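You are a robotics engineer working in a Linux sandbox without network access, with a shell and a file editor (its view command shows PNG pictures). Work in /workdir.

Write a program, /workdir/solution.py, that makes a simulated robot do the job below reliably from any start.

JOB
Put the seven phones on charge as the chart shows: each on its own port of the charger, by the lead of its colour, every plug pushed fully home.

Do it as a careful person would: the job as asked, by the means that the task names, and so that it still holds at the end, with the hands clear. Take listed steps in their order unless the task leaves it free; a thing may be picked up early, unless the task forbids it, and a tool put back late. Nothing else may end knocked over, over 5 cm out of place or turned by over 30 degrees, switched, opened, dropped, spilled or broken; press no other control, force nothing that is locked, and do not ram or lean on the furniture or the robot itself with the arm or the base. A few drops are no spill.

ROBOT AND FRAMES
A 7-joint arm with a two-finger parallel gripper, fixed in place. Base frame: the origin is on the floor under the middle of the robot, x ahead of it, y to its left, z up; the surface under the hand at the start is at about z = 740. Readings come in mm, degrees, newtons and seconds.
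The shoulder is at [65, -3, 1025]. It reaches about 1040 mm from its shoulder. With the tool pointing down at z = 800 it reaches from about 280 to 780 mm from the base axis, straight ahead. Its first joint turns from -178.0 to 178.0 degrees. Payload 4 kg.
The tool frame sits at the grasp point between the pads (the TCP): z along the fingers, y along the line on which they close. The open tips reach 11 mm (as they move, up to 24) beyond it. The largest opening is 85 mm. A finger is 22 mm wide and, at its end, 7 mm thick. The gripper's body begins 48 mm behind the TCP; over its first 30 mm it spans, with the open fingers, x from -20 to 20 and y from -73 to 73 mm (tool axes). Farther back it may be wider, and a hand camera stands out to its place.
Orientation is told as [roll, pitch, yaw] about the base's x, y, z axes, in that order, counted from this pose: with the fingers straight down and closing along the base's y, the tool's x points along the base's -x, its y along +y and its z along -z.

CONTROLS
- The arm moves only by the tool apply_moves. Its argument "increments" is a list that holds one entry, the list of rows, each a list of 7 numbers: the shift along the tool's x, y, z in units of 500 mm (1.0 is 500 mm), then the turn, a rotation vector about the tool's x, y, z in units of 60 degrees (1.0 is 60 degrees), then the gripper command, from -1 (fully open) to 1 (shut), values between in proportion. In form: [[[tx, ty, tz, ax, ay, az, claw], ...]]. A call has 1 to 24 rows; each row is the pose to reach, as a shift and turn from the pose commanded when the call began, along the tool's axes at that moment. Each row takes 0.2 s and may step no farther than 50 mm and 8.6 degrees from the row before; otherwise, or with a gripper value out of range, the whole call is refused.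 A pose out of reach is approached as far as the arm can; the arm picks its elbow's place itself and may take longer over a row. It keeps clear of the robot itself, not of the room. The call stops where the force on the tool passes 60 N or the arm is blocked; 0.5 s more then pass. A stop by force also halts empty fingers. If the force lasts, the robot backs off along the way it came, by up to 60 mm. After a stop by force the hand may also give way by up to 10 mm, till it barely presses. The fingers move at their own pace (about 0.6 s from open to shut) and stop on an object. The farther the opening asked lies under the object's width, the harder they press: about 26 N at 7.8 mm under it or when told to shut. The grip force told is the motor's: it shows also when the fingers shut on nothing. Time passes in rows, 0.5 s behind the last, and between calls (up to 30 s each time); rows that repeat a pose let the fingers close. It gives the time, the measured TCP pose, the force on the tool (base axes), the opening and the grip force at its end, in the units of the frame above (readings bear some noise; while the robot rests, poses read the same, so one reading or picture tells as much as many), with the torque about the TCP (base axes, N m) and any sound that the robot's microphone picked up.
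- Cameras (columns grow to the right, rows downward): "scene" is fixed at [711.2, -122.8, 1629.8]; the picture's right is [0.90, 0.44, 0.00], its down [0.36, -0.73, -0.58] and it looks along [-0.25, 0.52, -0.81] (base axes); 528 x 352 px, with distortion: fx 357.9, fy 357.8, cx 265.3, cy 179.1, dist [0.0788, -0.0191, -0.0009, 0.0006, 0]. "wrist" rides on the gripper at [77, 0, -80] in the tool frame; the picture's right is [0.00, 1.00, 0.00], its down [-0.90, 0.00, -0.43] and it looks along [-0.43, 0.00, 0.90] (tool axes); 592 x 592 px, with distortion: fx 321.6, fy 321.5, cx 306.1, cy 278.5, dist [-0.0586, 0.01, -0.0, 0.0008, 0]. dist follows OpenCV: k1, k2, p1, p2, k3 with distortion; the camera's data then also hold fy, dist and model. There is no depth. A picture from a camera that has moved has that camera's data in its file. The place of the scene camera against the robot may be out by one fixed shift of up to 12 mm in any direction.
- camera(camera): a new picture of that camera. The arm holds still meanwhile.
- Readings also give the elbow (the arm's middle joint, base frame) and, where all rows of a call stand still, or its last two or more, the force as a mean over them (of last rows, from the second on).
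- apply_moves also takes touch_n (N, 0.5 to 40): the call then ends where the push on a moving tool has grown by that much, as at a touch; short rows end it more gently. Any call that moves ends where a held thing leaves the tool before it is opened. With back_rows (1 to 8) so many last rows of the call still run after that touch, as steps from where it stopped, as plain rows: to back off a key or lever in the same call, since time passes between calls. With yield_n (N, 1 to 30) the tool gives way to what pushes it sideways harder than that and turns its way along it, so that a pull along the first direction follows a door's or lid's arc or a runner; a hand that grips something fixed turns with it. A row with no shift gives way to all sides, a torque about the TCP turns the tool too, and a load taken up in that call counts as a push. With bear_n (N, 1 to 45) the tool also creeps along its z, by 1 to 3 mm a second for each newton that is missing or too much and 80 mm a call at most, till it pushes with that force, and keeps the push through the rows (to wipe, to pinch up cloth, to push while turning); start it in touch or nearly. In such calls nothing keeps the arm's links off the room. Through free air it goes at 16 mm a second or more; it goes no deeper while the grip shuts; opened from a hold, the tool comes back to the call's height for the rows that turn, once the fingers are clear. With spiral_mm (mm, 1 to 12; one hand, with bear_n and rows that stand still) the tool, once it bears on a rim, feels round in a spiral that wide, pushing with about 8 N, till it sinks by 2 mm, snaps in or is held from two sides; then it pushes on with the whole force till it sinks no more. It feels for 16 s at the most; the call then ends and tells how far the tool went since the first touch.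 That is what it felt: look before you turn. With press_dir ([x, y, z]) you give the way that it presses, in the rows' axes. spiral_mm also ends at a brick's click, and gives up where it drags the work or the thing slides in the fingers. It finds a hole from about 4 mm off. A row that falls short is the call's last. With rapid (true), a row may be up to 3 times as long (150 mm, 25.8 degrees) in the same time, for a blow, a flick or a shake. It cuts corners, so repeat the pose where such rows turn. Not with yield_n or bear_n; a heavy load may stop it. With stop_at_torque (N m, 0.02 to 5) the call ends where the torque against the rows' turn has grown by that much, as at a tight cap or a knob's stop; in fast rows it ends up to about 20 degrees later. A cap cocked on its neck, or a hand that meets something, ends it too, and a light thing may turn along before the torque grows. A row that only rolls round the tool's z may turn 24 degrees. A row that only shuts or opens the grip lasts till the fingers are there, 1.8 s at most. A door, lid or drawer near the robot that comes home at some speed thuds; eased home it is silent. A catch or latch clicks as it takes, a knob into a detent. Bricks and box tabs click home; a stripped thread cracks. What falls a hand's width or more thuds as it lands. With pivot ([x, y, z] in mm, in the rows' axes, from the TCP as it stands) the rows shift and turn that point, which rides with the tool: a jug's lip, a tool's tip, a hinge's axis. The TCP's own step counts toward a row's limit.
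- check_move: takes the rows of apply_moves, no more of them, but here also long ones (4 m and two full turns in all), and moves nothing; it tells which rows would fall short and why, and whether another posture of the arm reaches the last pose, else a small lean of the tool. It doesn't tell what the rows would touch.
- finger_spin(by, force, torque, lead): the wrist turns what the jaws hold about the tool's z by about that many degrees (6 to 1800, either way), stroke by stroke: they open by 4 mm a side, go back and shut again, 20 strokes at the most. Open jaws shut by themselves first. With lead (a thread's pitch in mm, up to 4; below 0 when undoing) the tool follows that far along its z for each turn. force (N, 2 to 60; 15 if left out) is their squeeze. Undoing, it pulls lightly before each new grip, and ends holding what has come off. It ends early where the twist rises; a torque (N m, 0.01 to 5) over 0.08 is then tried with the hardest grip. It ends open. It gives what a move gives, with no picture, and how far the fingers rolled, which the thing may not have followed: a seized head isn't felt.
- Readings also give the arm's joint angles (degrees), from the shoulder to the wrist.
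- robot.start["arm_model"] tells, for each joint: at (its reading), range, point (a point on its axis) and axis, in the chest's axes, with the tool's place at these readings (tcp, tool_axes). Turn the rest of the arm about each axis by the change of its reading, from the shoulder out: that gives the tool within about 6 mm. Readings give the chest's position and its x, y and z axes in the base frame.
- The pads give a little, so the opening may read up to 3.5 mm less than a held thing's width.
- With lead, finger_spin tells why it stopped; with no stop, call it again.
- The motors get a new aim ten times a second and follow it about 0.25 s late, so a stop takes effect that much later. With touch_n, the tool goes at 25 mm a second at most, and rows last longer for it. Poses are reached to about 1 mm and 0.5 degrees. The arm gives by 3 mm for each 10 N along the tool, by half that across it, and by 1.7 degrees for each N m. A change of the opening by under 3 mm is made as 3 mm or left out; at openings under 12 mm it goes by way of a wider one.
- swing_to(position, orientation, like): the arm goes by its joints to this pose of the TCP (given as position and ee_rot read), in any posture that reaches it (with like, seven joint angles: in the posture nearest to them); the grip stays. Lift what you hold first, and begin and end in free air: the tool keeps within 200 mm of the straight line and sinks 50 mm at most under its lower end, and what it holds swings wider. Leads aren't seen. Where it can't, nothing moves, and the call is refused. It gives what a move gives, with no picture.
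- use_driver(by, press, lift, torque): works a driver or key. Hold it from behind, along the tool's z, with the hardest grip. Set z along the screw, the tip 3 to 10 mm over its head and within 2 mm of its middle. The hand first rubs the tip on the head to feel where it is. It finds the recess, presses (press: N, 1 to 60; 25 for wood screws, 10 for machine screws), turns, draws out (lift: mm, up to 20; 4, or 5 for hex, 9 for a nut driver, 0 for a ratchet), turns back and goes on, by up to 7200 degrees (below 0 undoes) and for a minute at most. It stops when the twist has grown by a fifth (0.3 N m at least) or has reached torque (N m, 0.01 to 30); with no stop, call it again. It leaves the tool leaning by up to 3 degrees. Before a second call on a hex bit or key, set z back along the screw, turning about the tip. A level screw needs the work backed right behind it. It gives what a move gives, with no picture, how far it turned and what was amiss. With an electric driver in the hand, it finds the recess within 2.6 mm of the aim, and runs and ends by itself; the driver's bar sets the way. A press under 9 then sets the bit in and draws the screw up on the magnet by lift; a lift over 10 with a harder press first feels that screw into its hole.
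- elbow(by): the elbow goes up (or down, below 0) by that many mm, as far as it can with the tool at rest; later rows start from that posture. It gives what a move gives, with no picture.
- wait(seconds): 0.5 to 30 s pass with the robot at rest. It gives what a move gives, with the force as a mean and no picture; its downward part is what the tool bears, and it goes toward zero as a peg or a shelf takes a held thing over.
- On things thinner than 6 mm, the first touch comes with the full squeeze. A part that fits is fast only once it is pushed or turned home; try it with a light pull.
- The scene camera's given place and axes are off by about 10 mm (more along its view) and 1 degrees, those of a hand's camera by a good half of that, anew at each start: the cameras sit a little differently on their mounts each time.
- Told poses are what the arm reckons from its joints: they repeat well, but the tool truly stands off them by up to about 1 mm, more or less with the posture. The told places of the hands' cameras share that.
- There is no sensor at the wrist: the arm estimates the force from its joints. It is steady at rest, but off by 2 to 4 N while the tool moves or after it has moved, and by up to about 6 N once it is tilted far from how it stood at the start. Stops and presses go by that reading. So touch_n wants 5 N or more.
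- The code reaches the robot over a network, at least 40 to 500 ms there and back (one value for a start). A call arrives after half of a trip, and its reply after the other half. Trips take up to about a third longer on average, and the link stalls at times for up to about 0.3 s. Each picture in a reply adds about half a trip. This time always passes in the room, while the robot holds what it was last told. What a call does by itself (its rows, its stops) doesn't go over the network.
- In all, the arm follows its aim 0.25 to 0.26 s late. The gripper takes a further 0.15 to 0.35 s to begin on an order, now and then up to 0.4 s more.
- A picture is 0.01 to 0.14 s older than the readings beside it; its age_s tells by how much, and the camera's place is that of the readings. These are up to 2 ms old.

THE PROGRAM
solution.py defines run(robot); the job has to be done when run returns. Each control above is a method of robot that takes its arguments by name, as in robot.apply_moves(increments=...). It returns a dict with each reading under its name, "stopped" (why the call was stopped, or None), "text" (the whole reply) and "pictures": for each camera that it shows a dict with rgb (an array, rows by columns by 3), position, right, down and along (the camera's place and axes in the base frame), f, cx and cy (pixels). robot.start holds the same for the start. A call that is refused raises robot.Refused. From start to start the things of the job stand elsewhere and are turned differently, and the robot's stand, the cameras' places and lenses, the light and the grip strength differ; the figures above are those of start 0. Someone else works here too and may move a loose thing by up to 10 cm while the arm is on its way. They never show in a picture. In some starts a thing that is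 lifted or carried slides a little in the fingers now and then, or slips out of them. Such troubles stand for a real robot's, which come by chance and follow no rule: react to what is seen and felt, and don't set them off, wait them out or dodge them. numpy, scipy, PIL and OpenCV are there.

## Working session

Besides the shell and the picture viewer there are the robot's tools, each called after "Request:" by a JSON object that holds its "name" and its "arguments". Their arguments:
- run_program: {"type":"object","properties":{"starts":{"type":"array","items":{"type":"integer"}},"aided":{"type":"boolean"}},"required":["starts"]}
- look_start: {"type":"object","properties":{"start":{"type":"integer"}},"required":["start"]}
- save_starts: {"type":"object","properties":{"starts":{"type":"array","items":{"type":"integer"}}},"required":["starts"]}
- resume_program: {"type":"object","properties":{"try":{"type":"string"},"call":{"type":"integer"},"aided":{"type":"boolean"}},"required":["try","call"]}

Start 0 reads:
t: 0.0
position: [262.5, 355.9, 1087.9]
ee_rot: [0.0, 0.0, 0.0]
wrist_force: [0.0, 0.0, 0.0]
wrist_torque: [0.0, 0.0, 0.0]
gripper_width: 85.1
grip_force: 0.0
joint angles: [57.8, 13.4, -3.1, 83.3, 0.7, 83.3, 119.2]
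elbow: [116.0, 80.0, 1434.0]
chest position: [-0.0, 0.1, 1024.8]
chest axes: [[1.0, 0.0, 0.0], [0.0, 1.0, 0.0], [0.0, 0.0, 1.0]]
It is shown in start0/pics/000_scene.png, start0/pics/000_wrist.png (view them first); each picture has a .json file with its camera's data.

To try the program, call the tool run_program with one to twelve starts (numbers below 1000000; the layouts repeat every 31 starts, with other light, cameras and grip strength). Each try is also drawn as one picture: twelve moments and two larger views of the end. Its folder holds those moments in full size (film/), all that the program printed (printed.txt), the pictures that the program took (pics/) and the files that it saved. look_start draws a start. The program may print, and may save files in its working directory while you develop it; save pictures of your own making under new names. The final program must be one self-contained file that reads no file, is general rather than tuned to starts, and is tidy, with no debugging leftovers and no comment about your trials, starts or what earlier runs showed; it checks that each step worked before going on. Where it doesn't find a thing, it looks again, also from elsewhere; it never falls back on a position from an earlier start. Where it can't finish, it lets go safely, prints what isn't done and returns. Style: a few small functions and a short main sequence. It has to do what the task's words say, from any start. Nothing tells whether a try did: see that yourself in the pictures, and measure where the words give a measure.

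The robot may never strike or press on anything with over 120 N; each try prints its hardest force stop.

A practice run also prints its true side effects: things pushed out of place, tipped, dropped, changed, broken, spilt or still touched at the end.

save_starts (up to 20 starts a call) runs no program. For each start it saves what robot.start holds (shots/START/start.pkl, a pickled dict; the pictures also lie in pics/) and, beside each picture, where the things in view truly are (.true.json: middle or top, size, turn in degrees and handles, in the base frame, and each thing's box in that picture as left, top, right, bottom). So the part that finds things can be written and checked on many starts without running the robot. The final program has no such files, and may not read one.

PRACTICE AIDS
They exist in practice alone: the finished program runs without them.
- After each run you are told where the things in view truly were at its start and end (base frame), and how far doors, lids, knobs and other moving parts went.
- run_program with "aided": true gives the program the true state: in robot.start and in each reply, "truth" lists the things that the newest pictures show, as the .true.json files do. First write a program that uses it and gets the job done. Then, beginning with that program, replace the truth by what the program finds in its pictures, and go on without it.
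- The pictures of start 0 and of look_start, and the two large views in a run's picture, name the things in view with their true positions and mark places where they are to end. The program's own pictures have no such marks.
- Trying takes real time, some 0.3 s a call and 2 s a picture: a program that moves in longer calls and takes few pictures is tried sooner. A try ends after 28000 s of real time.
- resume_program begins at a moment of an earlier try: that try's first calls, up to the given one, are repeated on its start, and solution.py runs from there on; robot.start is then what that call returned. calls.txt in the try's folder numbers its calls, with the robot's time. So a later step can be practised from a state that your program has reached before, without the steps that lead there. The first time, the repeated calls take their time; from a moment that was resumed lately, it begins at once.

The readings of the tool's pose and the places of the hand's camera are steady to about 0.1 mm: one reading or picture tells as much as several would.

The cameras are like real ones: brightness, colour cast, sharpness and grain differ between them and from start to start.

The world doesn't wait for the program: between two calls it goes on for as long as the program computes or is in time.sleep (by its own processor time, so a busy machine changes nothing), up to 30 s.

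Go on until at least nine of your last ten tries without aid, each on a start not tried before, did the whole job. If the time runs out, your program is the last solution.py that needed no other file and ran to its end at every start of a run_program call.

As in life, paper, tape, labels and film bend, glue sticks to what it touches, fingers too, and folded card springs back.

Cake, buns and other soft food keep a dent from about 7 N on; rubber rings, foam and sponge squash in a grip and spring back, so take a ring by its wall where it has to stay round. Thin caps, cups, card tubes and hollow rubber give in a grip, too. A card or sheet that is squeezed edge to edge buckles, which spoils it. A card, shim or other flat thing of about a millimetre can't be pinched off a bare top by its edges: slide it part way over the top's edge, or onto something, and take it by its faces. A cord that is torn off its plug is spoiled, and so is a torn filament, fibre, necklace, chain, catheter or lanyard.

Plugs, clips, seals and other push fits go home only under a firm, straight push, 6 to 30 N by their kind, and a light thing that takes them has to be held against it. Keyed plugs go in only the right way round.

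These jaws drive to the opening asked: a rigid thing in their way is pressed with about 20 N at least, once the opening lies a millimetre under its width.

```bash
cd /workdir; ls -laR . | head -50; cat start0/pics/*.json; nproc; free -g; python3 -c "import cv2, scipy, numpy; print(cv2.__version__, scipy.__version__, numpy.__version__)"
```

```text
.:
total 16
drwxr-xr-x  4 agent agent 4096 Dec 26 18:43 .
drwxr-xr-x 22 root  root  4096 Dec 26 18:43 ..
drwxr-xr-x  2 agent agent 4096 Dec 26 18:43 pics
drwxr-xr-x  3 agent agent 4096 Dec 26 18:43 start0

./pics:
total 8
drwxr-xr-x 2 agent agent 4096 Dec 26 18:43 .
drwxr-xr-x 4 agent agent 4096 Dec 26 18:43 ..

./start0:
total 12
drwxr-xr-x 3 agent agent 4096 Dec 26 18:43 .
drwxr-xr-x 4 agent agent 4096 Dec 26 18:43 ..
drwxr-xr-x 2 agent agent 4096 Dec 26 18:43 pics

./start0/pics:
total 864
drwxr-xr-x 2 agent agent   4096 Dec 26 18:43 .
drwxr-xr-x 3 agent agent   4096 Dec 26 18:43 ..
-rw-r--r-- 1 agent agent    275 Jan  1  1970 000_scene.json
-rw-r--r-- 1 agent agent 290389 Jan  1  1970 000_scene.png
-rw-r--r-- 1 agent agent    267 Jan  1  1970 000_wrist.json
-rw-r--r-- 1 agent agent 574691 Jan  1  1970 000_wrist.png
{"position": [711.2, -122.8, 1629.8], "right": [0.8996, 0.4366, 0.0], "down": [0.3555, -0.7325, -0.5806], "along": [-0.2535, 0.5223, -0.8142], "f": 357.9, "cx": 265.3, "cy": 179.1, "fy": 357.8, "dist": [0.0788, -0.0191, -0.0009, 0.0006, 0], "model": "radial", "age_s": 0.045}{"position": [185.9, 356.6, 1168.5], "right": [-0.0005, 1.0, 0.0007], "down": [0.9027, 0.0002, 0.4302], "along": [0.4302, 0.0007, -0.9027], "f": 321.6, "cx": 306.1, "cy": 278.5, "fy": 321.5, "dist": [-0.0586, 0.01, -0.0, 0.0008, 0], "model": "radial", "age_s": 0.041}2
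               total        used        free      shared  buff/cache   available
Mem:               3           0           3           0           0           3
Swap:              0           0           0
4.12.0 1.16.1 2.3.5
```

View /workdir/start0/pics/000_scene.png

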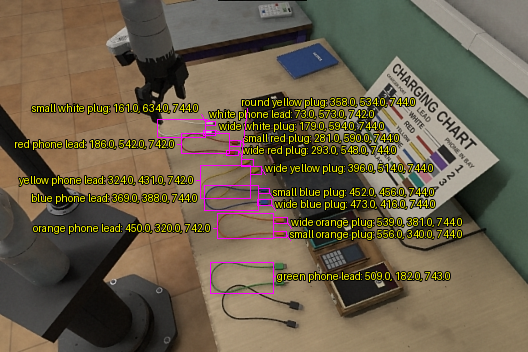

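View /workdir/start0/pics/000_wrist.png

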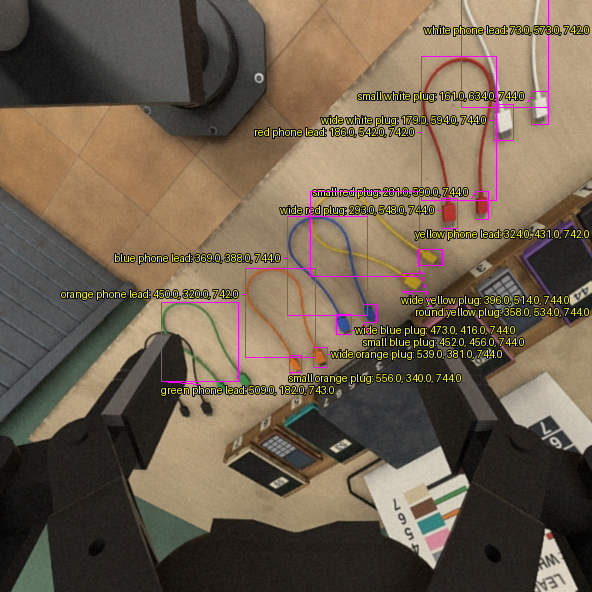

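Request:
{"name": "save_starts", "arguments": {"starts": [0,1,2,3,4,5,6,7,8,9,10,11,12,13,14,15,16,17,18,19]}}

```text
shots/0: start.pkl, pics/000_scene.true.json, pics/000_wrist.true.json
shots/1: start.pkl, pics/000_scene.true.json, pics/000_wrist.true.json
shots/2: start.pkl, pics/000_scene.true.json, pics/000_wrist.true.json
shots/3: start.pkl, pics/000_scene.true.json, pics/000_wrist.true.json
shots/4: start.pkl, pics/000_scene.true.json, pics/000_wrist.true.json
shots/5: start.pkl, pics/000_scene.true.json, pics/000_wrist.true.json
shots/6: start.pkl, pics/000_scene.true.json, pics/000_wrist.true.json
shots/7: start.pkl, pics/000_scene.true.json, pics/000_wrist.true.json
shots/8: start.pkl, pics/000_scene.true.json, pics/000_wrist.true.json
shots/9: start.pkl, pics/000_scene.true.json, pics/000_wrist.true.json
shots/10: start.pkl, pics/000_scene.true.json, pics/000_wrist.true.json
shots/11: start.pkl, pics/000_scene.true.json, pics/000_wrist.true.json
shots/12: start.pkl, pics/000_scene.true.json, pics/000_wrist.true.json
shots/13: start.pkl, pics/000_scene.true.json, pics/000_wrist.true.json
shots/14: start.pkl, pics/000_scene.true.json, pics/000_wrist.true.json
shots/15: start.pkl, pics/000_scene.true.json, pics/000_wrist.true.json
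shots/16: start.pkl, pics/000_scene.true.json, pics/000_wrist.true.json
shots/17: start.pkl, pics/000_scene.true.json, pics/000_wrist.true.json
shots/18: start.pkl, pics/000_scene.true.json, pics/000_wrist.true.json
shots/19: start.pkl, pics/000_scene.true.json, pics/000_wrist.true.json
```

```bash
cd /workdir; ls -R shots/0; cat shots/0/pics/000_scene.true.json; echo; python3 -c "
import pickle
s=pickle.load(open('shots/0/start.pkl','rb'))
for k,v in s.items():
    if k!='pictures': print(k, v)
for k,v in s['pictures'].items():
    print(k,{a:(b if a!='rgb' else b.shape) for a,b in v.items()})
"
```

```text
shots/0:
pics
start.pkl

shots/0/pics:
000_scene.json
000_scene.png
000_scene.true.json
000_wrist.json
000_wrist.png
000_wrist.true.json
{"time_s": 0.0, "things": [{"name": "white phone lead", "centre": [73.0, 573.0, 742.0], "corners": [[162.0, 586.0, 744.0], [147.0, 628.0, 744.0], [7.0, 574.0, 742.0], [27.0, 524.0, 742.0]], "top_z": 744.0, "box": [157, 119, 205, 137]}, {"name": "wide white plug", "centre": [179.0, 594.0, 744.0], "size": [16.0, 9.0, 40.0], "yaw": -67.0, "tilt": 90, "foot_top_z": [740.0, 749.0], "box": [203, 130, 215, 135]}, {"name": "small white plug", "centre": [161.0, 634.0, 744.0], "size": [14.0, 9.0, 36.0], "yaw": -67.0, "tilt": 90, "foot_top_z": [740.0, 749.0], "box": [205, 121, 215, 125]}, {"name": "red phone lead", "centre": [186.0, 542.0, 742.0], "corners": [[276.0, 543.0, 744.0], [266.0, 586.0, 744.0], [123.0, 556.0, 742.0], [133.0, 499.0, 742.0]], "top_z": 744.0, "box": [181, 133, 229, 153]}, {"name": "wide red plug", "centre": [293.0, 548.0, 744.0], "size": [16.0, 9.0, 40.0], "yaw": -75.0, "tilt": 90, "foot_top_z": [740.0, 749.0], "box": [226, 150, 238, 155]}, {"name": "small red plug", "centre": [281.0, 590.0, 744.0], "size": [14.0, 9.0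, 36.0], "yaw": -75.0, "tilt": 90, "foot_top_z": [740.0, 749.0], "box": [229, 140, 240, 146]}, {"name": "yellow phone lead", "centre": [324.0, 431.0, 742.0], "corners": [[324.0, 367.0, 742.0], [387.0, 499.0, 744.0], [348.0, 517.0, 744.0], [271.0, 389.0, 742.0]], "top_z": 744.0, "box": [200, 165, 250, 198]}, {"name": "wide yellow plug", "centre": [396.0, 514.0, 744.0], "size": [16.0, 9.0, 40.0], "yaw": -32.0, "tilt": 90, "foot_top_z": [740.0, 749.0], "box": [250, 166, 261, 174]}, {"name": "round yellow plug", "centre": [358.0, 534.0, 744.0], "size": [11.0, 9.0, 43.0], "yaw": -30.0, "tilt": 90, "foot_top_z": [740.0, 749.0], "box": [241, 159, 253, 166]}, {"name": "blue phone lead", "centre": [369.0, 388.0, 744.0], "corners": [[456.0, 409.0, 744.0], [438.0, 449.0, 745.0], [305.0, 388.0, 746.0], [327.0, 335.0, 743.0]], "top_z": 747.0, "box": [204, 185, 258, 210]}, {"name": "wide blue plug", "centre": [473.0, 416.0, 744.0], "size": [16.0, 9.0, 40.0], "yaw": -64.0, "tilt": 90, "foot_top_z": [740.0, 749.0], "box": [257, 199, 271, 205]}, {"name": "small blue plug", "centre": [452.0, 456.0, 744.0], "size": [14.0, 9.0, 36.0], "yaw": -65.0, "tilt": 90, "foot_top_z": [740.0, 749.0], "box": [258, 188, 269, 193]}, {"name": "orange phone lead", "centre": [450.0, 320.0, 742.0], "corners": [[541.0, 334.0, 744.0], [522.0, 374.0, 744.0], [383.0, 321.0, 742.0], [405.0, 271.0, 742.0]], "top_z": 744.0, "box": [217, 213, 273, 238]}, {"name": "wide orange plug", "centre": [539.0, 381.0, 744.0], "size": [16.0, 9.0, 40.0], "yaw": -67.0, "tilt": 90, "foot_top_z": [740.0, 749.0], "box": [273, 217, 287, 223]}, {"name": "small orange plug", "centre": [556.0, 340.0, 744.0], "size": [14.0, 9.0, 36.0], "yaw": -67.0, "tilt": 90, "foot_top_z": [740.0, 749.0], "box": [273, 231, 286, 237]}, {"name": "green phone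 lead", "centre": [509.0, 182.0, 743.0], "corners": [[597.0, 202.0, 745.0], [577.0, 242.0, 744.0], [442.0, 178.0, 742.0], [466.0, 130.0, 744.0]], "top_z": 746.0, "box": [210, 262, 273, 293]}]}
stopped None
text t: 0.0
position: [262.5, 355.9, 1087.9]
ee_rot: [0.0, 0.0, 0.0]
wrist_force: [0.0, 0.0, 0.0]
wrist_torque: [0.0, 0.0, 0.0]
gripper_width: 85.1
grip_force: 0.0
joint angles: [57.8, 13.4, -3.1, 83.3, 0.7, 83.3, 119.2]
elbow: [116.0, 80.0, 1434.0]
chest position: [-0.0, 0.1, 1024.8]
chest axes: [[1.0, 0.0, 0.0], [0.0, 1.0, 0.0], [0.0, 0.0, 1.0]]
t 0.0
position [262.5, 355.9, 1087.9]
ee_rot [0.0, 0.0, 0.0]
wrist_force [0.0, 0.0, 0.0]
wrist_torque [0.0, 0.0, 0.0]
gripper_width 85.1
grip_force 0.0
joint angles [57.8, 13.4, -3.1, 83.3, 0.7, 83.3, 119.2]
elbow [116.0, 80.0, 1434.0]
chest position [-0.0, 0.1, 1024.8]
chest axes [[1.0, 0.0, 0.0], [0.0, 1.0, 0.0], [0.0, 0.0, 1.0]]
arm_model {'at': [57.8, 13.44, -3.09, 83.28, 0.69, 83.27, 119.17], 'range': [[-175.0, 175.0], [-126.0, 126.0], [-175.0, 175.0], [2.0, 145.0], [-175.0, 175.0], [-117.0, 117.0], [-175.0, 175.0]], 'point': [[60.0, 0.0, -128.4], [64.5, -2.9, 0.0], [96.0, 35.1, 204.6], [116.5, 79.6, 409.3], [211.6, 263.5, 385.1], [262.7, 355.5, 372.7], [262.5, 355.7, 205.2]], 'axis': [[0.0, 0.0, 1.0], [-0.8462, 0.5329, 0.0], [-0.1239, -0.1967, -0.9726], [-0.8729, 0.4878, 0.0125], [-0.4833, -0.8677, 0.1167], [-0.8736, 0.4866, 0.0005], [0.0002, -0.0007, 1.0]], 'slides': [False, False, False, False, False, False, False], 'tcp': [262.5, 355.8, 63.2], 'tool_axes': [[-1.0, -0.0008, 0.0002], [-0.0008, 1.0, 0.0007], [-0.0002, 0.0007, -1.0]]}
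scene {'position': array([ 711.2, -122.8, 1629.8]), 'right': array([0.8996, 0.4366, 0.    ]), 'down': array([ 0.3555, -0.7325, -0.5806]), 'along': array([-0.2535,  0.5223, -0.8142]), 'f': 357.9, 'cx': 265.3, 'cy': 179.1, 'fy': 357.8, 'dist': array([ 0.0788, -0.0191, -0.0009,  0.0006,  0.    ]), 'model': 'radial', 'age_s': 0.045, 'rgb': (352, 528, 3)}
wrist {'position': array([ 185.9,  356.6, 1168.5]), 'right': array([-5.e-04,  1.e+00,  7.e-04]), 'down': array([9.027e-01, 2.000e-04, 4.302e-01]), 'along': array([ 4.302e-01,  7.000e-04, -9.027e-01]), 'f': 321.6, 'cx': 306.1, 'cy': 278.5, 'fy': 321.5, 'dist': array([-0.0586,  0.01  , -0.    ,  0.0008,  0.    ]), 'model': 'radial', 'age_s': 0.041, 'rgb': (592, 592, 3)}
```

Request:
{"name": "save_starts", "arguments": {"starts": [20,21,22,23,24,25,26,27,28,29,30,31,32]}}

```text
shots/20: start.pkl, pics/000_scene.true.json, pics/000_wrist.true.json
shots/21: start.pkl, pics/000_scene.true.json, pics/000_wrist.true.json
shots/22: start.pkl, pics/000_scene.true.json, pics/000_wrist.true.json
shots/23: start.pkl, pics/000_scene.true.json, pics/000_wrist.true.json
shots/24: start.pkl, pics/000_scene.true.json, pics/000_wrist.true.json
shots/25: start.pkl, pics/000_scene.true.json, pics/000_wrist.true.json
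shots/26: start.pkl, pics/000_scene.true.json, pics/000_wrist.true.json
shots/27: start.pkl, pics/000_scene.true.json, pics/000_wrist.true.json
shots/28: start.pkl, pics/000_scene.true.json, pics/000_wrist.true.json
shots/29: start.pkl, pics/000_scene.true.json, pics/000_wrist.true.json
shots/30: start.pkl, pics/000_scene.true.json, pics/000_wrist.true.json
shots/31: start.pkl, pics/000_scene.true.json, pics/000_wrist.true.json
shots/32: start.pkl, pics/000_scene.true.json, pics/000_wrist.true.json
```

```bash
cd /workdir; mkdir -p v; cat > mont.py <<'E'
import pickle,sys,cv2,numpy as np
def load(i): return pickle.load(open(f'shots/{i}/start.pkl','rb'))
if __name__=='__main__':
    s=load(0)
    cv2.imwrite('v/s0.png',cv2.resize(s['pictures']['scene']['rgb'][:,:,::-1],None,fx=3,fy=3,interpolation=cv2.INTER_CUBIC))
    cv2.imwrite('v/w0.png',cv2.resize(s['pictures']['wrist']['rgb'][:,:,::-1],None,fx=2,fy=2,interpolation=cv2.INTER_CUBIC))
    for k in range(3):
        ims=[load(i)['pictures']['scene']['rgb'][:,:,::-1] for i in range(k*12,min(33,k*12+12))]
        ims=[cv2.putText(im.copy(),str(k*12+j),(5,25),0,0.8,(0,255,255),2) for j,im in enumerate(ims)]
        while len(ims)<12: ims.append(ims[0]*0)
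        cv2.imwrite(f'v/m{k}.png',np.vstack([np.hstack(ims[r*3:r*3+3]) for r in range(4)]))
E
python3 mont.py
```

```text
(no output)
```

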